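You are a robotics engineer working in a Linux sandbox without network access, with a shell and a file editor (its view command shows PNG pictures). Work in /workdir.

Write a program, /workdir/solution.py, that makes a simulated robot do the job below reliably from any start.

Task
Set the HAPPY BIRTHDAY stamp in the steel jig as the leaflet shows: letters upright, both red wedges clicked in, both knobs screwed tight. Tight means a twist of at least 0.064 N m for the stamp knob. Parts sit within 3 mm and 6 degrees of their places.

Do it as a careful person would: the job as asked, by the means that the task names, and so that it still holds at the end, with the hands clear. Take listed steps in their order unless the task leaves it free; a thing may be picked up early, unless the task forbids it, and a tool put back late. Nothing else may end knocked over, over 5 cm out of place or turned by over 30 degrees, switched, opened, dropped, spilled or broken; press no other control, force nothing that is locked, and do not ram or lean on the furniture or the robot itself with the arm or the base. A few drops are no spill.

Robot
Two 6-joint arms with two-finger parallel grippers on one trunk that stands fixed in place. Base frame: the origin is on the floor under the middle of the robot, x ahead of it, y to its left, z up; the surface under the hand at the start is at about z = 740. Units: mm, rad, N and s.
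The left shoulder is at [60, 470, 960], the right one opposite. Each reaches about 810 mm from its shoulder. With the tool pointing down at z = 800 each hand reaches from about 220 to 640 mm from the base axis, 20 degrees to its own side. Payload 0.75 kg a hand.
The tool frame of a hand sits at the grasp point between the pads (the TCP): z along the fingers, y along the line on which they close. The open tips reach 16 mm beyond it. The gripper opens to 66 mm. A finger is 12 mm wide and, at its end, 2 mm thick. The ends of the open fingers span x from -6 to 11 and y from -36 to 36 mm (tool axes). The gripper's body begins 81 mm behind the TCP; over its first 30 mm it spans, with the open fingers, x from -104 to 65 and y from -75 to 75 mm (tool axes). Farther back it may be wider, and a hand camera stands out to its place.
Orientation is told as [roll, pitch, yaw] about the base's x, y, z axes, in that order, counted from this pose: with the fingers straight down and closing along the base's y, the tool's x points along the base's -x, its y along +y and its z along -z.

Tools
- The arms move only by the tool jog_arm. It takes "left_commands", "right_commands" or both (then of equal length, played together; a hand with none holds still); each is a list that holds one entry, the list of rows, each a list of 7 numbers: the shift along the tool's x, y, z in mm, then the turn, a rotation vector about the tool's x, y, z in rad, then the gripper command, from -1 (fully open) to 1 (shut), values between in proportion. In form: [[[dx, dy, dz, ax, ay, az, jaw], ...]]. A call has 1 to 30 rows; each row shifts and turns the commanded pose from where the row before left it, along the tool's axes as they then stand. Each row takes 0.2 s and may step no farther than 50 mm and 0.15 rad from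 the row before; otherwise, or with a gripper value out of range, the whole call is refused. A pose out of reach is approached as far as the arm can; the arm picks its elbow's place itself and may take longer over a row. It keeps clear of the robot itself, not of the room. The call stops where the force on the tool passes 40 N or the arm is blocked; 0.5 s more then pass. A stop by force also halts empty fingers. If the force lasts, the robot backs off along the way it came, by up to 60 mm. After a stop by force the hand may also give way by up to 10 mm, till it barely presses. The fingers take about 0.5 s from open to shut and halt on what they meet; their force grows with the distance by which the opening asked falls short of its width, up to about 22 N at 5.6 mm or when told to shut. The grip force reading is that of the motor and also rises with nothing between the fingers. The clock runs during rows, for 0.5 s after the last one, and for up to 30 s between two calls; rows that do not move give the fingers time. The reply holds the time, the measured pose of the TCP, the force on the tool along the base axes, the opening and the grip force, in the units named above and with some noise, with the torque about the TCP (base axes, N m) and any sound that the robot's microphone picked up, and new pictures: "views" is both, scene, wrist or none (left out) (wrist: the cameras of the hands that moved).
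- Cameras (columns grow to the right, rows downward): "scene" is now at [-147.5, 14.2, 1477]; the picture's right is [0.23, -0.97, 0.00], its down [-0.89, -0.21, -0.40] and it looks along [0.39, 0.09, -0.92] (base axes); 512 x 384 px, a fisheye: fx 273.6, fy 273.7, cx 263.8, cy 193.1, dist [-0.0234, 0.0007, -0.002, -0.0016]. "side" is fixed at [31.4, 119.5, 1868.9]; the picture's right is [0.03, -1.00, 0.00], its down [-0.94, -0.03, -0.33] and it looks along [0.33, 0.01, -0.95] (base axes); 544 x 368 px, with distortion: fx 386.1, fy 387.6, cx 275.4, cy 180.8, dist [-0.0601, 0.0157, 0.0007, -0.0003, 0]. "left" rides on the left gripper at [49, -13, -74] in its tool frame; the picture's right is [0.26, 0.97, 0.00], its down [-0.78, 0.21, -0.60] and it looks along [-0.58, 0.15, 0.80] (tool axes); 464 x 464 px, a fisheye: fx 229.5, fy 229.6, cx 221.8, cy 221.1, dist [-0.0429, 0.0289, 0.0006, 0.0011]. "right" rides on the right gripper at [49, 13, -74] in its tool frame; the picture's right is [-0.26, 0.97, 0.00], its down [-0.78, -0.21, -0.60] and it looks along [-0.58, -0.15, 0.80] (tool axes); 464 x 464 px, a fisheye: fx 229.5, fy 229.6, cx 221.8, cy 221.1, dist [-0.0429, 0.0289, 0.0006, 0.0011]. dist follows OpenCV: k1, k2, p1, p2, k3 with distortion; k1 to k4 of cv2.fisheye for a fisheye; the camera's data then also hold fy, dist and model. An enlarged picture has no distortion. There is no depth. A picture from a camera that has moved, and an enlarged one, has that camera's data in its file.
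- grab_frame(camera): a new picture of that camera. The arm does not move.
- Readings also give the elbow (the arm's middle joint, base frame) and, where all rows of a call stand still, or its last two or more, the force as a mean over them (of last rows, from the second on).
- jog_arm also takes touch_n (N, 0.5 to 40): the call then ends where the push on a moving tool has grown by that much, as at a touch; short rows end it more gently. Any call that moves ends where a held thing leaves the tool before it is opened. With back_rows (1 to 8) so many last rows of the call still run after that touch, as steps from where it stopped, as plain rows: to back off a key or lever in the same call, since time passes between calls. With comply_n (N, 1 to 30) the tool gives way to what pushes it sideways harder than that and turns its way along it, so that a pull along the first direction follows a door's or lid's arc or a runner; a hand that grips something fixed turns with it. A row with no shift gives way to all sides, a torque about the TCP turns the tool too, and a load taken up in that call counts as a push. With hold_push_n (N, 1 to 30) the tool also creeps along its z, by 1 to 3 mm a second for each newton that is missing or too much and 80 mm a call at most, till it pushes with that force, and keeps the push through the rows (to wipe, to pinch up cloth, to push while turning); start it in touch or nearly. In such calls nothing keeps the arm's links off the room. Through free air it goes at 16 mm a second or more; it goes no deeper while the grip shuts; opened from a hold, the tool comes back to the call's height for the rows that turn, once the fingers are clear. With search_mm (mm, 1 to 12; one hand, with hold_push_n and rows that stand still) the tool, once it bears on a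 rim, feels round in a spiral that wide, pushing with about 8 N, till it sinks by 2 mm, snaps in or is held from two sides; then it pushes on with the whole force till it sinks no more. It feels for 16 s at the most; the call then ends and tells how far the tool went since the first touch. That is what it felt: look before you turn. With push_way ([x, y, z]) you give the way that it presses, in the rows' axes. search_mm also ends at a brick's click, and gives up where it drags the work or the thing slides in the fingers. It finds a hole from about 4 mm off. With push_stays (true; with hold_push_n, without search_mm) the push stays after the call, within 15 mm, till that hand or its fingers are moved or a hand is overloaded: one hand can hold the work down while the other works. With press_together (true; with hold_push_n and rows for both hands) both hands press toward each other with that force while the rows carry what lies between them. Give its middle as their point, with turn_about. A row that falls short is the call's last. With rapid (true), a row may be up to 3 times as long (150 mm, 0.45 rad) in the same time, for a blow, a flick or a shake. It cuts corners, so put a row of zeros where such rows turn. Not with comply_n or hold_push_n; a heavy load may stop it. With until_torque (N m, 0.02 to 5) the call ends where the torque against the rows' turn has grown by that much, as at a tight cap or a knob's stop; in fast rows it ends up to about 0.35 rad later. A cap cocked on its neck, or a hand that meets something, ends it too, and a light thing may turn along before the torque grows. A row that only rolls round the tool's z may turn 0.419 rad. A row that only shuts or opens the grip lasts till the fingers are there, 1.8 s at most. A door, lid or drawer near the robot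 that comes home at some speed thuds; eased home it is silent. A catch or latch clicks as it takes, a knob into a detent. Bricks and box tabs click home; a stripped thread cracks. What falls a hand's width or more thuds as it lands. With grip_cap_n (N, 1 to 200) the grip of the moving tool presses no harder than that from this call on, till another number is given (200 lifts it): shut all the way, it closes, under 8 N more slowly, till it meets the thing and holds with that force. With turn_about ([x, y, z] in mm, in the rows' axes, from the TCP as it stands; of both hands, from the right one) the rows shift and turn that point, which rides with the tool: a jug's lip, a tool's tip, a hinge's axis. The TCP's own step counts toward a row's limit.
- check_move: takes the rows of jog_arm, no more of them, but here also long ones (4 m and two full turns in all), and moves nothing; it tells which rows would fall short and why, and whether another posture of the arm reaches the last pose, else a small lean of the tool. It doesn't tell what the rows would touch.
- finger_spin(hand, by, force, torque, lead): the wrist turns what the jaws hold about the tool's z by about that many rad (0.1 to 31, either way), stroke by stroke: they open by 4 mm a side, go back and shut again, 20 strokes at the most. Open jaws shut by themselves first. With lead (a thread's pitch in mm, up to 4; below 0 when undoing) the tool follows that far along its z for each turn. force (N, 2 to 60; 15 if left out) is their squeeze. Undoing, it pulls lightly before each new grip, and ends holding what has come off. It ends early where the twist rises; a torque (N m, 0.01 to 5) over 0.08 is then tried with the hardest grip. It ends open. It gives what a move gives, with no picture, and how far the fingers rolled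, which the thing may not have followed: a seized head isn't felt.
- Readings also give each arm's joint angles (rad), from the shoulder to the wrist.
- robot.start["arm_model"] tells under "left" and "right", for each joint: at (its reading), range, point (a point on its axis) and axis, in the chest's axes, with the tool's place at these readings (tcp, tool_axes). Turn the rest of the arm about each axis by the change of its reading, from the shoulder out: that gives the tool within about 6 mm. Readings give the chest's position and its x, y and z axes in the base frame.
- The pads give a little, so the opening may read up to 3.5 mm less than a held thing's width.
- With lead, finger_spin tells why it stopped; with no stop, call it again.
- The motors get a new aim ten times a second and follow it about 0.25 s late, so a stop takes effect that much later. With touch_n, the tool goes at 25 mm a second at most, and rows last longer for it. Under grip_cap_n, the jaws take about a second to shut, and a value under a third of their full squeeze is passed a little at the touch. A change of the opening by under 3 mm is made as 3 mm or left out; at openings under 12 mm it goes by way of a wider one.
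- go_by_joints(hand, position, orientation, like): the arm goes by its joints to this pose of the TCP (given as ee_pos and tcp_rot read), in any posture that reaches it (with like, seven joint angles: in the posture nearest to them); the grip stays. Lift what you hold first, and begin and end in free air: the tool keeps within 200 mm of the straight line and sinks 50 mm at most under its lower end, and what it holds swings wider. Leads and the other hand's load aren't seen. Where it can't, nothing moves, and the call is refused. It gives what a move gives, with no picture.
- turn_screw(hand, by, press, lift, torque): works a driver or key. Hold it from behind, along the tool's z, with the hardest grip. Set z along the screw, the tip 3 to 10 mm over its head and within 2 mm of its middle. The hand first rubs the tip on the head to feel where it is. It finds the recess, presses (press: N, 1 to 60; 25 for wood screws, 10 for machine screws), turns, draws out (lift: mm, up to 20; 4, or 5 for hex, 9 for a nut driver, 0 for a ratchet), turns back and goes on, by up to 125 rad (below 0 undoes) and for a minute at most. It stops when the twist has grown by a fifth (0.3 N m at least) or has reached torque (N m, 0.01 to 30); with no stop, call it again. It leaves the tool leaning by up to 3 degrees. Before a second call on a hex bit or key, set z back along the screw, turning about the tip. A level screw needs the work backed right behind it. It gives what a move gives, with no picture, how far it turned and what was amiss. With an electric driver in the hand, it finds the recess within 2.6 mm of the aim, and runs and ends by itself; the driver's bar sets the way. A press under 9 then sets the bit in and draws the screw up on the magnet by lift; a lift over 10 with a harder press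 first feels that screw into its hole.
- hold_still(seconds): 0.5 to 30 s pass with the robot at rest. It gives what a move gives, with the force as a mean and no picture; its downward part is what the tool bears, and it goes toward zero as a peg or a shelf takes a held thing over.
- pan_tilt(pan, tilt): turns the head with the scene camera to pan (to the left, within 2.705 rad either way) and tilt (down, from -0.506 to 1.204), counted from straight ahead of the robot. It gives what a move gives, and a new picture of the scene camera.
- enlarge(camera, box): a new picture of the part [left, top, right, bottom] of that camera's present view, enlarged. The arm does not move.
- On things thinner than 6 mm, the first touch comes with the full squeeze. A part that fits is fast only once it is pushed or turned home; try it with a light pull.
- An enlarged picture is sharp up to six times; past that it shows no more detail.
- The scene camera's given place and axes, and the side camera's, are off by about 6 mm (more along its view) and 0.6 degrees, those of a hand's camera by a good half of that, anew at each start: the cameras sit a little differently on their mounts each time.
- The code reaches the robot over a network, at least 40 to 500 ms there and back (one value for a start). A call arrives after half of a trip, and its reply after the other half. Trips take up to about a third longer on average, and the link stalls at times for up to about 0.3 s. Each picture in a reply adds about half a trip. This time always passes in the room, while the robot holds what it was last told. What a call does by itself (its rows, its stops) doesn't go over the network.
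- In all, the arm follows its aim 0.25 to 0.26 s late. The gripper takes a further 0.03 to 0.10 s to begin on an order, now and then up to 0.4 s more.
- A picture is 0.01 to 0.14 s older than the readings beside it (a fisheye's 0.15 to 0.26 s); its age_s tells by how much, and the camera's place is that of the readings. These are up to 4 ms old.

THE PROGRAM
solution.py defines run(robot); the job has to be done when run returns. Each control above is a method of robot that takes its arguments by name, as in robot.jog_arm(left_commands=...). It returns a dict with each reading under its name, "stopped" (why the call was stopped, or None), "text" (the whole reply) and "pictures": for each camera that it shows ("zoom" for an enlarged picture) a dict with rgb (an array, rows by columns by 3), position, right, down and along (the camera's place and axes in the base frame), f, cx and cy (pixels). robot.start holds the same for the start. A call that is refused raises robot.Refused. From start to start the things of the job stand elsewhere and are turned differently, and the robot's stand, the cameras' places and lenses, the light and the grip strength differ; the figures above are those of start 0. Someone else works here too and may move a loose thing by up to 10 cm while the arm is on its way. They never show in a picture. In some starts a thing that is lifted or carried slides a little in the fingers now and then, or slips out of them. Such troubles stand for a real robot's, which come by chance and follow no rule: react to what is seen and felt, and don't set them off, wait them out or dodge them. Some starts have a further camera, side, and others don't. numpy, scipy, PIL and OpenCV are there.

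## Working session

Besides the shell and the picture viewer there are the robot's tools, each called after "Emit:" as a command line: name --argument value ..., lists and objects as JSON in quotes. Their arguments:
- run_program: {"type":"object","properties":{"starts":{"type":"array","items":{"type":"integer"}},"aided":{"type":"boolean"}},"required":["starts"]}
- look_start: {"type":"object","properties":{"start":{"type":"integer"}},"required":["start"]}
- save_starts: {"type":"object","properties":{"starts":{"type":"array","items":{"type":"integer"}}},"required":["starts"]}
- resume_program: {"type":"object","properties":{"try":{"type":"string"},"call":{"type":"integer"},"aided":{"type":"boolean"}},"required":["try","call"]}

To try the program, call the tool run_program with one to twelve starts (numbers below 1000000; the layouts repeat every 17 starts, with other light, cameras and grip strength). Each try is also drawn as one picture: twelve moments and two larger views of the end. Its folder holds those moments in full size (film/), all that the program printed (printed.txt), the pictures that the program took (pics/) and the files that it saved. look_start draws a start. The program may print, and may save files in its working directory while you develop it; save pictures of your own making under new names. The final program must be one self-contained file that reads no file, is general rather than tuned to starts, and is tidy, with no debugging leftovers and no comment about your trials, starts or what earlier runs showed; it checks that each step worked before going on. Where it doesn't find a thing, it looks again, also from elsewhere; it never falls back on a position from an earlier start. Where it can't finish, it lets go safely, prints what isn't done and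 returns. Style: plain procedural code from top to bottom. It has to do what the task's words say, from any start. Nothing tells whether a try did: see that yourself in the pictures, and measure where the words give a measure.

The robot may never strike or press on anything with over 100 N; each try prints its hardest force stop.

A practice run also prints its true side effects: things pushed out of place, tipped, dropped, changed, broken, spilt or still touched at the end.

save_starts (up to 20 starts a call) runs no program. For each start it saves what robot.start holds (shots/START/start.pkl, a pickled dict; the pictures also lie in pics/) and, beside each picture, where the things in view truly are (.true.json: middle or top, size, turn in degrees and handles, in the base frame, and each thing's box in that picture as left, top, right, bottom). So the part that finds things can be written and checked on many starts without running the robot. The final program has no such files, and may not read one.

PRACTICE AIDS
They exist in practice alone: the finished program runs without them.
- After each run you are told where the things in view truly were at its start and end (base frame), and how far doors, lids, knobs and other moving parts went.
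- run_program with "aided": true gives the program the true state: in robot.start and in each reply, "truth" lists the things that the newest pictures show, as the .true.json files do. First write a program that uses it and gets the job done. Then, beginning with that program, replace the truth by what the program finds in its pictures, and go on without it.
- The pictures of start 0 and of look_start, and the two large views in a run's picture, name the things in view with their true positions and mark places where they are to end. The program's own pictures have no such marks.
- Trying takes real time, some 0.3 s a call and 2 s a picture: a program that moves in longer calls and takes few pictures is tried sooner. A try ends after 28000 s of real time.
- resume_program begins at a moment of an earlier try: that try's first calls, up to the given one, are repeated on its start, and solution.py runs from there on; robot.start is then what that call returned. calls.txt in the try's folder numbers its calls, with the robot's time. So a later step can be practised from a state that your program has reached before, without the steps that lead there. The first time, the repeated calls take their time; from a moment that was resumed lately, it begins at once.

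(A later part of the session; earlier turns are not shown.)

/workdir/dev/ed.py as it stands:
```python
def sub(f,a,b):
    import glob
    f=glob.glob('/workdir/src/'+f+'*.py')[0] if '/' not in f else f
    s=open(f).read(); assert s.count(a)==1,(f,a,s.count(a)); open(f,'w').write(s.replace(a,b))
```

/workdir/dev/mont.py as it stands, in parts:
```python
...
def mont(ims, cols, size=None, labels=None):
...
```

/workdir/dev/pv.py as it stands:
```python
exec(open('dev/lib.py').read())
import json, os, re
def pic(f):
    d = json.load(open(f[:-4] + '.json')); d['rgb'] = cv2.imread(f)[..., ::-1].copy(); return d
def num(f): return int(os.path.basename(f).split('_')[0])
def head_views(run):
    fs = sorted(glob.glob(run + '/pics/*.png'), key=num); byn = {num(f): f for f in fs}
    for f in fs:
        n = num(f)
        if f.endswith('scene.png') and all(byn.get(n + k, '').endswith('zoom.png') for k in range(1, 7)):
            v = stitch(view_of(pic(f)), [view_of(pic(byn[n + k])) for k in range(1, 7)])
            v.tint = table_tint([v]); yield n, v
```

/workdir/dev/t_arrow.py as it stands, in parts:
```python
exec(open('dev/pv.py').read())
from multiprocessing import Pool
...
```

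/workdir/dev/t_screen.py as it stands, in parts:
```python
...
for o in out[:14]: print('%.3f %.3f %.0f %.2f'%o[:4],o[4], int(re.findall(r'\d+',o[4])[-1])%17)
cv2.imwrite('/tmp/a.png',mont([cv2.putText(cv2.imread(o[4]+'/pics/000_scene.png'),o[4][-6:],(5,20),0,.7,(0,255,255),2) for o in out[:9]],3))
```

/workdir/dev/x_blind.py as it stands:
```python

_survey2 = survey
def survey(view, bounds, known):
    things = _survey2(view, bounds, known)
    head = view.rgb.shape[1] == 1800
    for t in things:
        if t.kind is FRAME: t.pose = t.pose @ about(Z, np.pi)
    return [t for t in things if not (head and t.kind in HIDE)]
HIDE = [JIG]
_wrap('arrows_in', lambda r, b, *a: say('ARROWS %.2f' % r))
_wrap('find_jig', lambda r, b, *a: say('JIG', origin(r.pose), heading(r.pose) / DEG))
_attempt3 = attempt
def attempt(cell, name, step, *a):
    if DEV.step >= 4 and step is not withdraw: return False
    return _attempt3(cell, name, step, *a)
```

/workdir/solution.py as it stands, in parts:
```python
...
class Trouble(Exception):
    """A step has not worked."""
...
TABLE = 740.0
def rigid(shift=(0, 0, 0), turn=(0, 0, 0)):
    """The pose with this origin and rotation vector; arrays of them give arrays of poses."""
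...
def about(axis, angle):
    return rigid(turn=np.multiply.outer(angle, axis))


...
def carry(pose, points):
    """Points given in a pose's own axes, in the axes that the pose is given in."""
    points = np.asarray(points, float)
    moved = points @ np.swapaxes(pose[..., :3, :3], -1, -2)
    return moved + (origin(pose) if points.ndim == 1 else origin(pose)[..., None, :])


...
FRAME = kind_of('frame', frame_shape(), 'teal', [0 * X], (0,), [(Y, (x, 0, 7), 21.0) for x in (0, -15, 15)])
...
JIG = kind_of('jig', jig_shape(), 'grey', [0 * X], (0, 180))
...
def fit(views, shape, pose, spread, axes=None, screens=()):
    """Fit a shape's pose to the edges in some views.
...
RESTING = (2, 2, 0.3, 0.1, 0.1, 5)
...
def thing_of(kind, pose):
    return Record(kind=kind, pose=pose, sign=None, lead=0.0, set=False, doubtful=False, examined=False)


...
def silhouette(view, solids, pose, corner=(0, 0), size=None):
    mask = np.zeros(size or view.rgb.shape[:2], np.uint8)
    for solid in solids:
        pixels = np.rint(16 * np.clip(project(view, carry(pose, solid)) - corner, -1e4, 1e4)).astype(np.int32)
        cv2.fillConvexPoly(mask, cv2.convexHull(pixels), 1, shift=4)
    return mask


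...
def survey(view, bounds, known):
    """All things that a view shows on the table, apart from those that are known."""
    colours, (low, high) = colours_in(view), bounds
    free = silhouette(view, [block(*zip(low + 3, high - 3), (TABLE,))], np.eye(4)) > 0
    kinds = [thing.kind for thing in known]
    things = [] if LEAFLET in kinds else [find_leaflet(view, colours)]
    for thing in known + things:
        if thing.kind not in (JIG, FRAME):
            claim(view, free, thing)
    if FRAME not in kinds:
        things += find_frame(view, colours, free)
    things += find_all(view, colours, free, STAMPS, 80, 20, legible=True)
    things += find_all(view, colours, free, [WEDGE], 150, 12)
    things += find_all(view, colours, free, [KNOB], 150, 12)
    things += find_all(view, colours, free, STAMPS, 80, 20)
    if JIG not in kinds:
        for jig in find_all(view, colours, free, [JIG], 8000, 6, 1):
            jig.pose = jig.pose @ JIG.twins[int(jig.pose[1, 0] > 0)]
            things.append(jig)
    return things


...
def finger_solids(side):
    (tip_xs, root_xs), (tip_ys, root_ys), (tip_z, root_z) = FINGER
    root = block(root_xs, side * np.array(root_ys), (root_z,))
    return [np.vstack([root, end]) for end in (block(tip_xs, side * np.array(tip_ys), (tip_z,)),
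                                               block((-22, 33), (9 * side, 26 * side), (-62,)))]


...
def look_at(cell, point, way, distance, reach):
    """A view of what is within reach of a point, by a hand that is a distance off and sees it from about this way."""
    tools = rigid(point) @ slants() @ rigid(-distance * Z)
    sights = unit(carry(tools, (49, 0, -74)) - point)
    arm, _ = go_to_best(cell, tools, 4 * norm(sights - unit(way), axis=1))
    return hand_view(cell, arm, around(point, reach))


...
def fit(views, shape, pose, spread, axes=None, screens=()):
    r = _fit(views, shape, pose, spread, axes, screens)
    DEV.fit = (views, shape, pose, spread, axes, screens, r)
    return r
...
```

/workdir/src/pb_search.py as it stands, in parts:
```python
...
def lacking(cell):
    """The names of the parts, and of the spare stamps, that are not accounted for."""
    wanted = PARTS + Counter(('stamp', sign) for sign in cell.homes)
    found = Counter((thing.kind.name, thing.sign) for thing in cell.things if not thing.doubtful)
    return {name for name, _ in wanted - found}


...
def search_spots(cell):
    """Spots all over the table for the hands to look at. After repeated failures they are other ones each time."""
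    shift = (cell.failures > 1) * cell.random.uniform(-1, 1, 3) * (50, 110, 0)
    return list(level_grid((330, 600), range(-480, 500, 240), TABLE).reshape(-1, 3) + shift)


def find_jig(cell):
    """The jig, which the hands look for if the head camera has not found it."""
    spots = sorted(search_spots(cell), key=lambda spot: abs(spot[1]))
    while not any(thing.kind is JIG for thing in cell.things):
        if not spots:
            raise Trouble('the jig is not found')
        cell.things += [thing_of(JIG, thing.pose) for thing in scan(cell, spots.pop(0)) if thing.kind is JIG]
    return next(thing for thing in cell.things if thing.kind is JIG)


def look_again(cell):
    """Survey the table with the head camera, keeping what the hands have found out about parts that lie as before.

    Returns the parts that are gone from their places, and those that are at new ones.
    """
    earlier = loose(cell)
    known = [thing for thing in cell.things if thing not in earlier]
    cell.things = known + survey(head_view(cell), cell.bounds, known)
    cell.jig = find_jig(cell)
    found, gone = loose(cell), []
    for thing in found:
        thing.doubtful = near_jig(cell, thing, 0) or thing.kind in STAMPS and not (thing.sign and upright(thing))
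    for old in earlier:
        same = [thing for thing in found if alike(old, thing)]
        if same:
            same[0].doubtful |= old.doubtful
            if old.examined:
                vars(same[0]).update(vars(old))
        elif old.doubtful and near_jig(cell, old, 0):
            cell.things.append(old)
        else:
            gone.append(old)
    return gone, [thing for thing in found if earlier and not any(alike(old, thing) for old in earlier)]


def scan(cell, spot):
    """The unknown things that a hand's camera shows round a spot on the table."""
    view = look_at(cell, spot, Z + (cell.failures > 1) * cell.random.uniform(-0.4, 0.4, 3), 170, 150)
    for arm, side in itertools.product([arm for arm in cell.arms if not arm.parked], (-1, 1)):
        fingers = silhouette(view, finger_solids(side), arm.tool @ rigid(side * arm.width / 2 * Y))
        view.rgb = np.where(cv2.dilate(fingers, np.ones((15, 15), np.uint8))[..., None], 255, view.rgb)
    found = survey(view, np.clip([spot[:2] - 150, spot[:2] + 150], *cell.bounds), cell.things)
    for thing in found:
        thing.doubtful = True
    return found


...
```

Emit:
run_program --starts '[257,263,250,262]'

```text
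start 257: the program ran to its end; ended at 1073 s after 566 calls; force stops 0; side effects: none; picture: runs/049_start257/film.png
truly, at the start (base frame, mm): stamp frame middle [286.0, -66.0, 754.0], turned 89.0 degrees; flower stamp middle [552.0, 401.0, 758.0], turned -178.0 degrees; letter h stamp middle [474.0, -254.0, 758.0], turned -151.0 degrees; letter a stamp middle [514.0, -206.0, 758.0], turned 161.0 degrees; letter p stamp middle [316.0, 138.0, 758.0], turned 150.0 degrees; letter p stamp middle [575.0, 259.0, 758.0], turned 165.0 degrees; letter y stamp middle [520.0, 6.0, 758.0], turned 162.0 degrees; flower stamp middle [369.0, -324.0, 758.0], turned 67.0 degrees; letter b stamp middle [423.0, -319.0, 758.0], turned -124.0 degrees; letter i stamp middle [630.0, 250.0, 758.0], turned -159.0 degrees; letter r stamp middle [438.0, 289.0, 758.0], turned -3.0 degrees; letter t stamp middle [346.0, 278.0, 758.0], turned 30.0 degrees; letter h stamp middle [552.0, -98.0, 758.0], turned 143.0 degrees; letter d stamp middle [618.0, 113.0, 758.0], turned -124.0 degrees; letter a stamp middle [498.0, -412.0, 758.0], turned -137.0 degrees; letter y stamp middle [571.0, 99.0, 758.0], turned 54.0 degrees
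truly, at the end (base frame, mm): stamp frame middle [453.0, -42.0, 766.0], turned 90.0 degrees; flower stamp middle [552.0, 401.0, 758.0], turned -178.0 degrees; letter h stamp middle [474.0, -254.0, 758.0], turned -151.0 degrees; letter a stamp middle [514.0, -206.0, 758.0], turned 161.0 degrees; letter p stamp middle [316.0, 138.0, 758.0], turned 150.0 degrees; letter p stamp middle [575.0, 259.0, 758.0], turned 165.0 degrees; letter y stamp middle [520.0, 6.0, 758.0], turned 162.0 degrees; flower stamp middle [369.0, -324.0, 758.0], turned 67.0 degrees; letter b stamp middle [423.0, -319.0, 758.0], turned -124.0 degrees; letter i stamp middle [630.0, 250.0, 758.0], turned -159.0 degrees; letter r stamp middle [438.0, 289.0, 758.0], turned -3.0 degrees; letter t stamp middle [346.0, 278.0, 758.0], turned 30.0 degrees; letter h stamp middle [552.0, -98.0, 758.0], turned 143.0 degrees; letter d stamp middle [618.0, 113.0, 758.0], turned -124.0 degrees; letter a stamp middle [498.0, -412.0, 758.0], turned -137.0 degrees; letter y stamp middle [571.0, 99.0, 758.0], turned 54.0 degrees
Trouble in putting the frame into the jig: the frame does not sit in the jig.
Trouble in putting the frame into the jig: the frame does not sit in the jig.
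Trouble in putting the frame into the jig: the frame does not sit in the jig.
Trouble in putting the frame into the jig: the frame does not sit in the jig.
Trouble in putting the frame into the jig: the frame does not sit in the jig.
Trouble in putting the frame into the jig: the frame does not sit in the jig.
Trouble in putting the frame into the jig: the frame does not sit in the jig.
Trouble in putting the frame into the jig: the frame does not sit in the jig.
Not done: putting the frame into the jig; setting * in *HAPPY*; setting H in *HAPPY*; setting A in *HAPPY*; setting P in *HAPPY*; setting P in *HAPPY*; setting Y in *HAPPY*; setting * in *HAPPY*; setting B in BIRTHDAY; setting I in BIRTHDAY; setting R in BIRTHDAY; setting T in BIRTHDAY; setting H in BIRTHDAY; setting D in BIRTHDAY; setting A in BIRTHDAY; setting Y in BIRTHDAY; clicking the wedge in after *HAPPY*; clicking the wedge in after BIRTHDAY; screwing the left knob tight; screwing the right knob tight; leaving the spare stamps as they were; checking the rows.

start 263: the program ran to its end; ended at 1806 s after 550 calls; force stops 0; side effects: none; picture: runs/049_start263/film.png
truly, at the start (base frame, mm): stamp frame middle [738.0, -458.0, 754.0], turned -19.0 degrees; flower stamp middle [412.0, 47.0, 758.0], turned -71.0 degrees; letter h stamp middle [424.0, -336.0, 758.0], turned 29.0 degrees; letter a stamp middle [632.0, -257.0, 758.0], turned 14.0 degrees; letter p stamp middle [380.0, 331.0, 758.0], turned 19.0 degrees; letter p stamp middle [625.0, 264.0, 758.0], turned -1.0 degrees; letter y stamp middle [465.0, 157.0, 758.0], turned -93.0 degrees; flower stamp middle [524.0, -206.0, 758.0], turned -25.0 degrees; letter b stamp middle [564.0, 5.0, 758.0], turned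 90.0 degrees; letter i stamp middle [280.0, -7.0, 758.0], turned 146.0 degrees; letter r stamp middle [565.0, 80.0, 758.0], turned 179.0 degrees; letter t stamp middle [461.0, 262.0, 758.0], turned -137.0 degrees; letter h stamp middle [630.0, -137.0, 758.0], turned -9.0 degrees; letter d stamp middle [518.0, 126.0, 758.0], turned -30.0 degrees; letter a stamp middle [337.0, -78.0, 758.0], turned 13.0 degrees; letter y stamp middle [279.0, 124.0, 758.0], turned -83.0 degrees
truly, at the end (base frame, mm): stamp frame middle [453.0, -133.0, 762.0], turned -90.0 degrees; flower stamp middle [412.0, 47.0, 758.0], turned -71.0 degrees; letter h stamp middle [424.0, -336.0, 758.0], turned 29.0 degrees; letter a stamp middle [632.0, -257.0, 758.0], turned 14.0 degrees; letter p stamp middle [380.0, 331.0, 758.0], turned 19.0 degrees; letter p stamp middle [625.0, 264.0, 758.0], turned -1.0 degrees; letter y stamp middle [465.0, 157.0, 758.0], turned -93.0 degrees; flower stamp middle [474.0, -160.0, 766.0], turned 90.0 degrees; letter b stamp middle [564.0, 5.0, 758.0], turned 90.0 degrees; letter i stamp middle [280.0, -7.0, 758.0], turned 146.0 degrees; letter r stamp middle [565.0, 80.0, 758.0], turned 179.0 degrees; letter t stamp middle [461.0, 262.0, 758.0], turned -137.0 degrees; letter h stamp middle [630.0, -137.0, 758.0], turned -9.0 degrees; letter d stamp middle [518.0, 126.0, 758.0], turned -30.0 degrees; letter a stamp middle [337.0, -78.0, 758.0], turned 13.0 degrees; letter y stamp middle [279.0, 124.0, 758.0], turned -83.0 degrees
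Trouble in getting the parts within reach: the jig is not found.
Trouble in getting the parts within reach: the jig is not found.
Trouble in getting the parts within reach: the jig is not found.
Trouble in getting the parts within reach: the jig is not found.
Trouble in getting the parts within reach: the jig is not found.
Trouble in getting the parts within reach: the jig is not found.
Trouble in putting the frame into the jig: the frame lies the wrong way round.
Trouble in putting the frame into the jig: the frame does not sit in the jig.
Not done: setting H in *HAPPY*; setting A in *HAPPY*; setting P in *HAPPY*; setting P in *HAPPY*; setting Y in *HAPPY*; setting * in *HAPPY*; setting B in BIRTHDAY; setting I in BIRTHDAY; setting R in BIRTHDAY; setting T in BIRTHDAY; setting H in BIRTHDAY; setting D in BIRTHDAY; setting A in BIRTHDAY; setting Y in BIRTHDAY; clicking the wedge in after *HAPPY*; clicking the wedge in after BIRTHDAY; screwing the left knob tight; screwing the right knob tight; leaving the spare stamps as they were; checking the rows.

start 250: the program ran to its end; ended at 573 s after 221 calls; force stops 0; side effects: none; picture: runs/049_start250/film.png
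truly, at the start (base frame, mm): stamp frame middle [301.0, -78.0, 754.0], turned 110.0 degrees; flower stamp middle [364.0, 226.0, 758.0], turned -90.0 degrees; letter h stamp middle [552.0, -128.0, 758.0], turned 3.0 degrees; letter a stamp middle [588.0, -98.0, 758.0], turned -101.0 degrees; letter p stamp middle [449.0, 444.0, 758.0], turned 34.0 degrees; letter p stamp middle [546.0, 385.0, 758.0], turned 95.0 degrees; letter y stamp middle [480.0, 104.0, 758.0], turned 94.0 degrees; flower stamp middle [602.0, 11.0, 758.0], turned -176.0 degrees; letter b stamp middle [467.0, -403.0, 758.0], turned -63.0 degrees; letter i stamp middle [527.0, 58.0, 758.0], turned -170.0 degrees; letter r stamp middle [298.0, 78.0, 758.0], turned -14.0 degrees; letter t stamp middle [619.0, 314.0, 758.0], turned 27.0 degrees; letter h stamp middle [663.0, 339.0, 758.0], turned 143.0 degrees; letter d stamp middle [423.0, 321.0, 758.0], turned 24.0 degrees; letter a stamp middle [422.0, -225.0, 758.0], turned -54.0 degrees; letter y stamp middle [571.0, 61.0, 758.0], turned -86.0 degrees
truly, at the end (base frame, mm): stamp frame middle [453.0, -33.0, 762.0], turned -90.0 degrees; flower stamp middle [474.0, -60.0, 766.0], turned 91.0 degrees; letter h stamp middle [552.0, -128.0, 758.0], turned 3.0 degrees; letter a stamp middle [588.0, -98.0, 758.0], turned -101.0 degrees; letter p stamp middle [449.0, 444.0, 758.0], turned 34.0 degrees; letter p stamp middle [546.0, 385.0, 758.0], turned 95.0 degrees; letter y stamp middle [480.0, 104.0, 758.0], turned 94.0 degrees; flower stamp middle [602.0, 11.0, 758.0], turned -176.0 degrees; letter b stamp middle [467.0, -403.0, 758.0], turned -63.0 degrees; letter i stamp middle [527.0, 58.0, 758.0], turned -170.0 degrees; letter r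 stamp middle [298.0, 78.0, 758.0], turned -14.0 degrees; letter t stamp middle [619.0, 314.0, 758.0], turned 27.0 degrees; letter h stamp middle [663.0, 339.0, 758.0], turned 143.0 degrees; letter d stamp middle [423.0, 321.0, 758.0], turned 24.0 degrees; letter a stamp middle [422.0, -225.0, 758.0], turned -54.0 degrees; letter y stamp middle [571.0, 61.0, 758.0], turned -86.0 degrees
Trouble in putting the frame into the jig: the frame lies the wrong way round.
Not done: setting H in *HAPPY*; setting A in *HAPPY*; setting P in *HAPPY*; setting P in *HAPPY*; setting Y in *HAPPY*; setting * in *HAPPY*; setting B in BIRTHDAY; setting I in BIRTHDAY; setting R in BIRTHDAY; setting T in BIRTHDAY; setting H in BIRTHDAY; setting D in BIRTHDAY; setting A in BIRTHDAY; setting Y in BIRTHDAY; clicking the wedge in after *HAPPY*; clicking the wedge in after BIRTHDAY; screwing the left knob tight; screwing the right knob tight; leaving the spare stamps as they were; checking the rows.

start 262: the program ran to its end; ended at 1982 s after 860 calls; force stops 0; side effects: none; picture: runs/049_start262/film.png
truly, at the start (base frame, mm): stamp frame middle [615.0, -313.0, 754.0], turned -80.0 degrees; flower stamp middle [491.0, 277.0, 758.0], turned -102.0 degrees; letter h stamp middle [397.0, -423.0, 758.0], turned 137.0 degrees; letter a stamp middle [416.0, -333.0, 758.0], turned 161.0 degrees; letter p stamp middle [351.0, 17.0, 758.0], turned 141.0 degrees; letter p stamp middle [577.0, 239.0, 758.0], turned -8.0 degrees; letter y stamp middle [590.0, 193.0, 758.0], turned 80.0 degrees; flower stamp middle [513.0, -383.0, 758.0], turned 104.0 degrees; letter b stamp middle [470.0, -339.0, 758.0], turned 110.0 degrees; letter i stamp middle [472.0, 330.0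, 758.0], turned 115.0 degrees; letter r stamp middle [463.0, 213.0, 758.0], turned 57.0 degrees; letter t stamp middle [364.0, -74.0, 758.0], turned -88.0 degrees; letter h stamp middle [577.0, 16.0, 758.0], turned -140.0 degrees; letter d stamp middle [641.0, -22.0, 758.0], turned 132.0 degrees; letter a stamp middle [650.0, -85.0, 758.0], turned 7.0 degrees; letter y stamp middle [431.0, 110.0, 758.0], turned 98.0 degrees
truly, at the end (base frame, mm): stamp frame middle [503.0, -58.0, 766.0], turned 90.0 degrees; flower stamp middle [491.0, 277.0, 758.0], turned -102.0 degrees; letter h stamp middle [397.0, -423.0, 758.0], turned 137.0 degrees; letter a stamp middle [416.0, -333.0, 758.0], turned 161.0 degrees; letter p stamp middle [351.0, 17.0, 758.0], turned 141.0 degrees; letter p stamp middle [577.0, 239.0, 758.0], turned -8.0 degrees; letter y stamp middle [590.0, 193.0, 758.0], turned 80.0 degrees; flower stamp middle [513.0, -383.0, 758.0], turned 104.0 degrees; letter b stamp middle [470.0, -339.0, 758.0], turned 110.0 degrees; letter i stamp middle [472.0, 330.0, 758.0], turned 115.0 degrees; letter r stamp middle [463.0, 213.0, 758.0], turned 57.0 degrees; letter t stamp middle [364.0, -74.0, 758.0], turned -88.0 degrees; letter h stamp middle [303.0, -55.0, 758.0], turned 162.0 degrees; letter d stamp middle [641.0, -22.0, 758.0], turned 132.0 degrees; letter a stamp middle [650.0, -85.0, 758.0], turned 7.0 degrees; letter y stamp middle [431.0, 110.0, 758.0], turned 98.0 degrees
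Trouble in getting the parts within reach: the jig is not found.
Trouble in getting the parts within reach: the jig is not found.
Trouble in getting the parts within reach: the jig is not found.
Trouble in getting the parts within reach: the jig is not found.
Trouble in getting the parts within reach: the jig is not found.
Trouble in putting the frame into the jig: the frame does not sit in the jig.
Trouble in putting the frame into the jig: the frame does not sit in the jig.
Trouble in putting the frame into the jig: the frame does not sit in the jig.
Trouble in putting the frame into the jig: the frame does not sit in the jig.
Trouble in putting the frame into the jig: the frame does not sit in the jig.
Trouble in putting the frame into the jig: the frame does not sit in the jig.
Trouble in putting the frame into the jig: the frame does not sit in the jig.
Trouble in putting the frame into the jig: the frame does not sit in the jig.
Not done: putting the frame into the jig; setting * in *HAPPY*; setting H in *HAPPY*; setting A in *HAPPY*; setting P in *HAPPY*; setting P in *HAPPY*; setting Y in *HAPPY*; setting * in *HAPPY*; setting B in BIRTHDAY; setting I in BIRTHDAY; setting R in BIRTHDAY; setting T in BIRTHDAY; setting H in BIRTHDAY; setting D in BIRTHDAY; setting A in BIRTHDAY; setting Y in BIRTHDAY; clicking the wedge in after *HAPPY*; clicking the wedge in after BIRTHDAY; screwing the left knob tight; screwing the right knob tight; leaving the spare stamps as they were; checking the rows.
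```

```bash
cd /workdir && for s in 257 250 263 262; do echo == $s; grep -E "JIG|ARROWS|TROUBLE" runs/049_start$s/say.txt | uniq -f2 | head -14; done; python3 - <<'E'
exec(open('dev/pv.py').read())
ims=[]
for s,n in ((257,2),(250,2),(262,4),(263,4)):
    fs=[f for f in sorted(glob.glob(f'runs/049_start{s}/v*survey.jpg')) if cv2.imread(f).shape[1]!=1800][:n]
    ims+=[cv2.putText(cv2.resize(cv2.imread(f),(380,380)),f'{s} '+os.path.basename(f)[:5],(5,20),0,.6,(0,0,255),2) for f in fs]
cv2.imwrite('/tmp/a.png',mont(ims,4))
E
```

```text
== 257
[11 13s] ARROWS 0.03
[11 13s] ARROWS 0.00
[83 224s] ARROWS 0.02
[83 224s] ARROWS 0.00
[86 245s] JIG [447.43 -44.83 739.89] -90.03400142661273
[138 336s] TROUBLE the frame does not sit in the jig 
[148 351s] ARROWS 0.56
[148 351s] ARROWS 0.00
[148 351s] JIG [447.43 -44.83 739.89] -90.03400142661273
[195 439s] TROUBLE the frame does not sit in the jig 
[204 450s] ARROWS 0.56
[204 450s] ARROWS 0.00
[204 450s] JIG [447.43 -44.83 739.89] -90.03400142661273
[255 542s] TROUBLE the frame does not sit in the jig 
== 250
[10 10s] ARROWS 0.06
[10 10s] ARROWS 0.00
[83 240s] ARROWS 0.03
[83 240s] ARROWS 0.00
[86 262s] JIG [453.72 -37.55 739.63] -90.90708548432606
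[109 309s] ARROWS 0.01
[114 336s] ARROWS 0.05
[116 342s] ARROWS 0.56
[116 342s] TROUBLE the frame lies the wrong way round 
[126 361s] ARROWS 0.53
[126 361s] ARROWS 0.00
[126 361s] JIG [453.72 -37.55 739.63] -90.90708548432606
[173 464s] ARROWS 0.52
== 263
[11 15s] ARROWS 0.01
[11 15s] ARROWS 0.61
[84 272s] ARROWS 0.01
[84 272s] ARROWS 0.94
[122 442s] TROUBLE the jig is not found 
[130 450s] ARROWS 0.01
[130 450s] ARROWS 0.94
[168 620s] TROUBLE the jig is not found 
[176 628s] ARROWS 0.00
[176 628s] ARROWS 0.94
[208 768s] TROUBLE the jig is not found 
[216 773s] ARROWS 0.01
[216 773s] ARROWS 0.94
[247 900s] TROUBLE the jig is not found 
== 262
[10 7s] ARROWS 0.01
[10 7s] ARROWS 0.93
[86 247s] ARROWS 0.01
[86 247s] ARROWS 0.94
[124 394s] TROUBLE the jig is not found 
[132 400s] ARROWS 0.00
[132 400s] ARROWS 0.94
[170 547s] TROUBLE the jig is not found 
[179 554s] ARROWS 0.01
[179 554s] ARROWS 0.94
[211 676s] TROUBLE the jig is not found 
[219 680s] ARROWS 0.00
[219 680s] ARROWS 0.93
[250 788s] TROUBLE the jig is not found 
```

View /tmp/a.png

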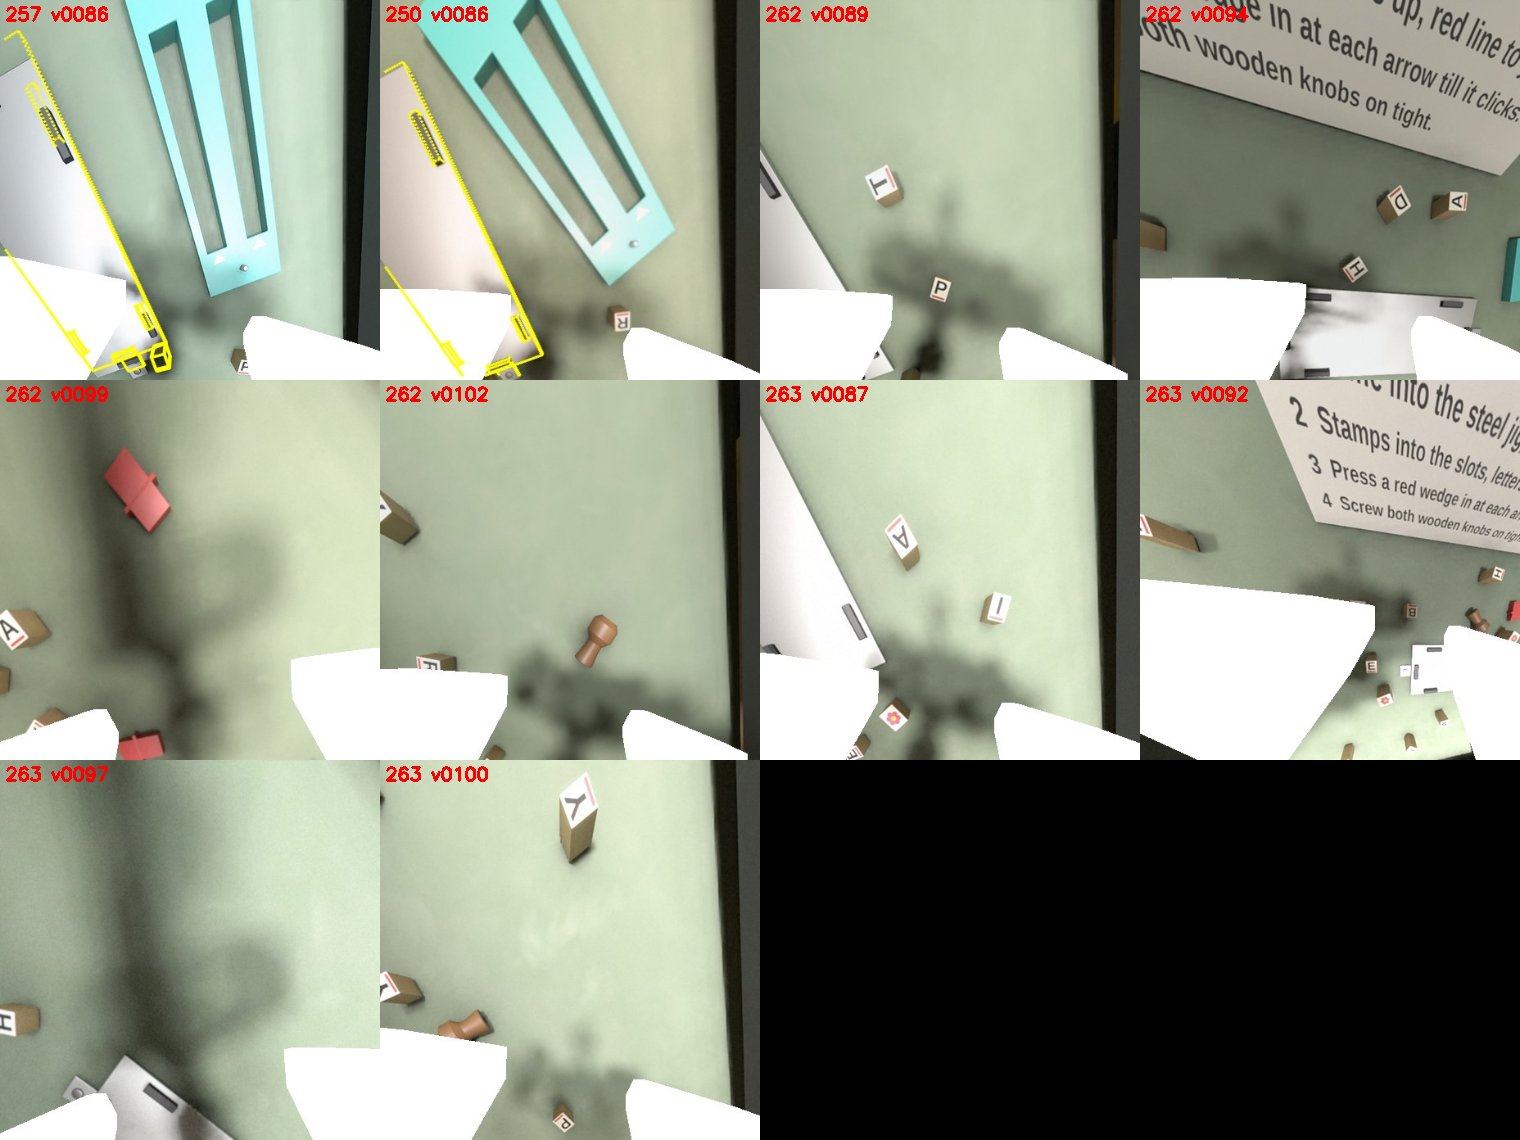

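```bash
cd /workdir && python3 - <<'E'
exec(open('dev/ed.py').read())
s=open('src/pb_search.py').read()
a=s.index('def find_jig'); b=s.index('def look_again')
s=s[:a]+'''def seek_jig(cell):
    """Look for the jig with the hands, and measure it at both ends."""
    for spot in sorted(search_spots(cell), key=lambda spot: abs(spot[1])):
        for pose in [thing.pose for thing in scan(cell, spot) if thing.kind is JIG]:
            views = [look_at(cell, carry(pose, x * X), Z, 200, 110) for x in (-95, 95)]
            for width in (8, 3, 1):
                pose, share = fit(views, JIG.shape, pose, np.multiply(RESTING, (width, width, 1, 1, 1, 1)))
            if share > 0.6:
                cell.things.append(thing_of(JIG, pose))
                return cell.things[-1]
    raise Trouble('the jig is not found')


'''+s[b:]
a=s.index('def scan'); b=s.index('    for thing in found:\n        thing.doubtful = True\n    return found')
s=s[:a]+'''def scan(cell, spot):
    """The unknown things that a hand's camera shows round a spot on the table. For big ones it looks from higher up."""
    reach = 260 if cell.jig is None or 'frame' in lacking(cell) else 150
    view = look_at(cell, spot, Z + (cell.failures > 1) * cell.random.uniform(-0.4, 0.4, 3), reach + 20, reach)
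    fingers = [carry(arm.tool @ rigid(side * arm.width / 2 * Y), solid) for arm in cell.arms if not arm.parked
               for side in (-1, 1) for solid in finger_solids(side)]
    hidden = cv2.dilate(silhouette(view, fingers, np.eye(4)), np.ones((15, 15), np.uint8))
    found = survey(view, np.clip([spot[:2] - reach, spot[:2] + reach], *cell.bounds), cell.things, hidden)
'''+s[b:]
s=s.replace("    cell.jig = find_jig(cell)\n","    cell.jig = next((thing for thing in cell.things if thing.kind is JIG), None) or seek_jig(cell)\n")
open('src/pb_search.py','w').write(s)
sub('p5','''def survey(view, bounds, known):
    """All things that a view shows on the table, apart from those that are known."""''','''def survey(view, bounds, known, hidden=0):
    """All things that a view shows on the table, apart from those that are known and from its hidden pixels."""''')
sub('p5','''(TABLE,))], np.eye(4)) > 0
    kinds''','''(TABLE,))], np.eye(4)) > hidden
    kinds''')
sub('dev/x_blind.py','''def survey(view, bounds, known):
    things = _survey2(view, bounds, known)''','''def survey(view, bounds, known, *a):
    things = _survey2(view, bounds, known, *a)''')
sub('dev/x_blind.py',"        if t.kind is FRAME: t.pose = t.pose @ about(Z, np.pi)\n","        pass\n")
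sub('dev/x_blind.py',"HIDE = [JIG]","HIDE = [JIG, FRAME]")
sub('dev/x_blind.py',"'find_jig'","'seek_jig'")
sub('dev/x_blind.py',"DEV.step >= 4","DEV.step >= 3")
sub('dev/x_blind.py',"    return _attempt3","    return _attempt3")
E
bash dev/build.sh && cat dev/x_blind.py >> solution.py && python3 -m py_compile solution.py && echo ok
```

```text
ok
```

Emit:
run_program --starts '[257,263,262,266]'

```text
start 257: the program ran to its end; ended at 1546 s after 448 calls; force stops 0; side effects: none; picture: runs/050_start257/film.png
truly, at the start (base frame, mm): stamp frame middle [286.0, -66.0, 754.0], turned 89.0 degrees; flower stamp middle [552.0, 401.0, 758.0], turned -178.0 degrees; letter h stamp middle [474.0, -254.0, 758.0], turned -151.0 degrees; letter a stamp middle [514.0, -206.0, 758.0], turned 161.0 degrees; letter p stamp middle [316.0, 138.0, 758.0], turned 150.0 degrees; letter p stamp middle [575.0, 259.0, 758.0], turned 165.0 degrees; letter y stamp middle [520.0, 6.0, 758.0], turned 162.0 degrees; flower stamp middle [369.0, -324.0, 758.0], turned 67.0 degrees; letter b stamp middle [423.0, -319.0, 758.0], turned -124.0 degrees; letter i stamp middle [630.0, 250.0, 758.0], turned -159.0 degrees; letter r stamp middle [438.0, 289.0, 758.0], turned -3.0 degrees; letter t stamp middle [346.0, 278.0, 758.0], turned 30.0 degrees; letter h stamp middle [552.0, -98.0, 758.0], turned 143.0 degrees; letter d stamp middle [618.0, 113.0, 758.0], turned -124.0 degrees; letter a stamp middle [498.0, -412.0, 758.0], turned -137.0 degrees; letter y stamp middle [571.0, 99.0, 758.0], turned 54.0 degrees
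truly, at the end (base frame, mm): stamp frame middle [286.0, -66.0, 754.0], turned 89.0 degrees; flower stamp middle [552.0, 401.0, 758.0], turned -178.0 degrees; letter h stamp middle [474.0, -254.0, 758.0], turned -151.0 degrees; letter a stamp middle [514.0, -206.0, 758.0], turned 161.0 degrees; letter p stamp middle [316.0, 138.0, 758.0], turned 150.0 degrees; letter p stamp middle [575.0, 259.0, 758.0], turned 165.0 degrees; letter y stamp middle [520.0, 6.0, 758.0], turned 162.0 degrees; flower stamp middle [369.0, -324.0, 758.0], turned 67.0 degrees; letter b stamp middle [423.0, -319.0, 758.0], turned -124.0 degrees; letter i stamp middle [630.0, 250.0, 758.0], turned -159.0 degrees; letter r stamp middle [438.0, 289.0, 758.0], turned -3.0 degrees; letter t stamp middle [346.0, 278.0, 758.0], turned 30.0 degrees; letter h stamp middle [552.0, -98.0, 758.0], turned 143.0 degrees; letter d stamp middle [618.0, 113.0, 758.0], turned -124.0 degrees; letter a stamp middle [498.0, -412.0, 758.0], turned -137.0 degrees; letter y stamp middle [571.0, 99.0, 758.0], turned 54.0 degrees
Trouble in getting the parts within reach: the jig is not found.
Trouble in getting the parts within reach: the jig is not found.
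Trouble in getting the parts within reach: the jig is not found.
Trouble in getting the parts within reach: the jig is not found.
Trouble in getting the parts within reach: the right arm was stopped: stopped in row 30 (right hand): the arm was blocked (upper arm on something outside); the commanded pose is now the measured one.
Trouble in getting the parts within reach: no frame is found.
Trouble in getting the parts within reach: no frame is found.
Trouble in getting the parts within reach: no frame is found.
Not done: getting the parts within reach; putting the frame into the jig; setting * in *HAPPY*; setting H in *HAPPY*; setting A in *HAPPY*; setting P in *HAPPY*; setting P in *HAPPY*; setting Y in *HAPPY*; setting * in *HAPPY*; setting B in BIRTHDAY; setting I in BIRTHDAY; setting R in BIRTHDAY; setting T in BIRTHDAY; setting H in BIRTHDAY; setting D in BIRTHDAY; setting A in BIRTHDAY; setting Y in BIRTHDAY; clicking the wedge in after *HAPPY*; clicking the wedge in after BIRTHDAY; screwing the left knob tight; screwing the right knob tight; leaving the spare stamps as they were; checking the rows.

start 263: the program ran to its end; ended at 540 s after 162 calls; force stops 0; side effects: none; picture: runs/050_start263/film.png
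truly, at the start (base frame, mm): stamp frame middle [738.0, -458.0, 754.0], turned -19.0 degrees; flower stamp middle [412.0, 47.0, 758.0], turned -71.0 degrees; letter h stamp middle [424.0, -336.0, 758.0], turned 29.0 degrees; letter a stamp middle [632.0, -257.0, 758.0], turned 14.0 degrees; letter p stamp middle [380.0, 331.0, 758.0], turned 19.0 degrees; letter p stamp middle [625.0, 264.0, 758.0], turned -1.0 degrees; letter y stamp middle [465.0, 157.0, 758.0], turned -93.0 degrees; flower stamp middle [524.0, -206.0, 758.0], turned -25.0 degrees; letter b stamp middle [564.0, 5.0, 758.0], turned 90.0 degrees; letter i stamp middle [280.0, -7.0, 758.0], turned 146.0 degrees; letter r stamp middle [565.0, 80.0, 758.0], turned 179.0 degrees; letter t stamp middle [461.0, 262.0, 758.0], turned -137.0 degrees; letter h stamp middle [630.0, -137.0, 758.0], turned -9.0 degrees; letter d stamp middle [518.0, 126.0, 758.0], turned -30.0 degrees; letter a stamp middle [337.0, -78.0, 758.0], turned 13.0 degrees; letter y stamp middle [279.0, 124.0, 758.0], turned -83.0 degrees
truly, at the end (base frame, mm): stamp frame middle [452.0, -133.0, 762.0], turned -90.0 degrees; flower stamp middle [412.0, 47.0, 758.0], turned -71.0 degrees; letter h stamp middle [424.0, -336.0, 758.0], turned 29.0 degrees; letter a stamp middle [632.0, -257.0, 758.0], turned 14.0 degrees; letter p stamp middle [380.0, 331.0, 758.0], turned 19.0 degrees; letter p stamp middle [625.0, 264.0, 758.0], turned -1.0 degrees; letter y stamp middle [465.0, 157.0, 758.0], turned -93.0 degrees; flower stamp middle [524.0, -206.0, 758.0], turned -25.0 degrees; letter b stamp middle [564.0, 5.0, 758.0], turned 90.0 degrees; letter i stamp middle [280.0, -7.0, 758.0], turned 146.0 degrees; letter r stamp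 middle [565.0, 80.0, 758.0], turned 179.0 degrees; letter t stamp middle [461.0, 262.0, 758.0], turned -137.0 degrees; letter h stamp middle [630.0, -137.0, 758.0], turned -9.0 degrees; letter d stamp middle [518.0, 126.0, 758.0], turned -30.0 degrees; letter a stamp middle [337.0, -78.0, 758.0], turned 13.0 degrees; letter y stamp middle [279.0, 124.0, 758.0], turned -83.0 degrees
Not done: setting * in *HAPPY*; setting H in *HAPPY*; setting A in *HAPPY*; setting P in *HAPPY*; setting P in *HAPPY*; setting Y in *HAPPY*; setting * in *HAPPY*; setting B in BIRTHDAY; setting I in BIRTHDAY; setting R in BIRTHDAY; setting T in BIRTHDAY; setting H in BIRTHDAY; setting D in BIRTHDAY; setting A in BIRTHDAY; setting Y in BIRTHDAY; clicking the wedge in after *HAPPY*; clicking the wedge in after BIRTHDAY; screwing the left knob tight; screwing the right knob tight; leaving the spare stamps as they were; checking the rows.

start 262: the program ran to its end; ended at 567 s after 196 calls; force stops 0; side effects: none; picture: runs/050_start262/film.png
truly, at the start (base frame, mm): stamp frame middle [615.0, -313.0, 754.0], turned -80.0 degrees; flower stamp middle [491.0, 277.0, 758.0], turned -102.0 degrees; letter h stamp middle [397.0, -423.0, 758.0], turned 137.0 degrees; letter a stamp middle [416.0, -333.0, 758.0], turned 161.0 degrees; letter p stamp middle [351.0, 17.0, 758.0], turned 141.0 degrees; letter p stamp middle [577.0, 239.0, 758.0], turned -8.0 degrees; letter y stamp middle [590.0, 193.0, 758.0], turned 80.0 degrees; flower stamp middle [513.0, -383.0, 758.0], turned 104.0 degrees; letter b stamp middle [470.0, -339.0, 758.0], turned 110.0 degrees; letter i stamp middle [472.0, 330.0, 758.0], turned 115.0 degrees; letter r stamp middle [463.0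, 213.0, 758.0], turned 57.0 degrees; letter t stamp middle [364.0, -74.0, 758.0], turned -88.0 degrees; letter h stamp middle [577.0, 16.0, 758.0], turned -140.0 degrees; letter d stamp middle [641.0, -22.0, 758.0], turned 132.0 degrees; letter a stamp middle [650.0, -85.0, 758.0], turned 7.0 degrees; letter y stamp middle [431.0, 110.0, 758.0], turned 98.0 degrees
truly, at the end (base frame, mm): stamp frame middle [502.0, -33.0, 762.0], turned -90.0 degrees; flower stamp middle [491.0, 277.0, 758.0], turned -102.0 degrees; letter h stamp middle [397.0, -423.0, 758.0], turned 137.0 degrees; letter a stamp middle [416.0, -333.0, 758.0], turned 161.0 degrees; letter p stamp middle [351.0, 17.0, 758.0], turned 141.0 degrees; letter p stamp middle [577.0, 239.0, 758.0], turned -8.0 degrees; letter y stamp middle [590.0, 193.0, 758.0], turned 80.0 degrees; flower stamp middle [513.0, -383.0, 758.0], turned 104.0 degrees; letter b stamp middle [470.0, -339.0, 758.0], turned 110.0 degrees; letter i stamp middle [472.0, 330.0, 758.0], turned 115.0 degrees; letter r stamp middle [463.0, 213.0, 758.0], turned 57.0 degrees; letter t stamp middle [364.0, -74.0, 758.0], turned -88.0 degrees; letter h stamp middle [297.0, -43.0, 758.0], turned 169.0 degrees; letter d stamp middle [641.0, -22.0, 758.0], turned 132.0 degrees; letter a stamp middle [650.0, -85.0, 758.0], turned 7.0 degrees; letter y stamp middle [431.0, 110.0, 758.0], turned 98.0 degrees
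Not done: setting * in *HAPPY*; setting H in *HAPPY*; setting A in *HAPPY*; setting P in *HAPPY*; setting P in *HAPPY*; setting Y in *HAPPY*; setting * in *HAPPY*; setting B in BIRTHDAY; setting I in BIRTHDAY; setting R in BIRTHDAY; setting T in BIRTHDAY; setting H in BIRTHDAY; setting D in BIRTHDAY; setting A in BIRTHDAY; setting Y in BIRTHDAY; clicking the wedge in after *HAPPY*; clicking the wedge in after BIRTHDAY; screwing the left knob tight; screwing the right knob tight; leaving the spare stamps as they were; checking the rows.

start 266: the program ran to its end; ended at 1152 s after 340 calls; force stops 0; side effects: none; picture: runs/050_start266/film.png
truly, at the start (base frame, mm): stamp frame middle [688.0, -412.0, 754.0], turned 34.0 degrees; flower stamp middle [605.0, -51.0, 758.0], turned 96.0 degrees; letter h stamp middle [428.0, -342.0, 758.0], turned -165.0 degrees; letter a stamp middle [496.0, -429.0, 758.0], turned 76.0 degrees; letter p stamp middle [578.0, 218.0, 758.0], turned -76.0 degrees; letter p stamp middle [409.0, -114.0, 758.0], turned 36.0 degrees; letter y stamp middle [569.0, -3.0, 758.0], turned 156.0 degrees; flower stamp middle [656.0, -270.0, 758.0], turned 85.0 degrees; letter b stamp middle [421.0, -394.0, 758.0], turned -125.0 degrees; letter i stamp middle [356.0, 7.0, 758.0], turned -23.0 degrees; letter r stamp middle [541.0, 355.0, 758.0], turned 137.0 degrees; letter t stamp middle [347.0, 198.0, 758.0], turned 60.0 degrees; letter h stamp middle [647.0, 110.0, 758.0], turned 127.0 degrees; letter d stamp middle [623.0, -10.0, 758.0], turned -142.0 degrees; letter a stamp middle [622.0, -161.0, 758.0], turned -29.0 degrees; letter y stamp middle [621.0, 280.0, 758.0], turned 40.0 degrees
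truly, at the end (base frame, mm): stamp frame middle [502.0, -82.0, 762.0], turned -90.0 degrees; flower stamp middle [605.0, -51.0, 758.0], turned 96.0 degrees; letter h stamp middle [428.0, -342.0, 758.0], turned -165.0 degrees; letter a stamp middle [496.0, -429.0, 758.0], turned 76.0 degrees; letter p stamp middle [578.0, 218.0, 758.0], turned -76.0 degrees; letter p stamp middle [409.0, -114.0, 758.0], turned 36.0 degrees; letter y stamp middle [295.0, -59.0, 758.0], turned 67.0 degrees; flower stamp middle [656.0, -270.0, 758.0], turned 85.0 degrees; letter b stamp middle [421.0, -394.0, 758.0], turned -125.0 degrees; letter i stamp middle [356.0, 7.0, 758.0], turned -23.0 degrees; letter r stamp middle [541.0, 355.0, 758.0], turned 137.0 degrees; letter t stamp middle [347.0, 198.0, 758.0], turned 60.0 degrees; letter h stamp middle [647.0, 110.0, 758.0], turned 127.0 degrees; letter d stamp middle [623.0, -10.0, 758.0], turned -142.0 degrees; letter a stamp middle [622.0, -161.0, 758.0], turned -29.0 degrees; letter y stamp middle [621.0, 280.0, 758.0], turned 40.0 degrees
Trouble in getting the parts within reach: the jig is not found.
Trouble in getting the parts within reach: the jig is not found.
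solution.py:2222: RuntimeWarning: invalid value encountered in arccos
  say('PLAN', thing.kind.name, thing.sign, origin(thing.pose)[:2].round(), m and (m.arm.name, 'tilt %.0f' % (np.arccos(-(thing.pose @ m.approach)[2, 2]) / DEG), m.width, round(float(m.gap), 1), bool(m.last), origin(m.target)[:2].round(), round(float(m.cost), 1)))
Not done: setting * in *HAPPY*; setting H in *HAPPY*; setting A in *HAPPY*; setting P in *HAPPY*; setting P in *HAPPY*; setting Y in *HAPPY*; setting * in *HAPPY*; setting B in BIRTHDAY; setting I in BIRTHDAY; setting R in BIRTHDAY; setting T in BIRTHDAY; setting H in BIRTHDAY; setting D in BIRTHDAY; setting A in BIRTHDAY; setting Y in BIRTHDAY; clicking the wedge in after *HAPPY*; clicking the wedge in after BIRTHDAY; screwing the left knob tight; screwing the right knob tight; leaving the spare stamps as they were; checking the rows.
```

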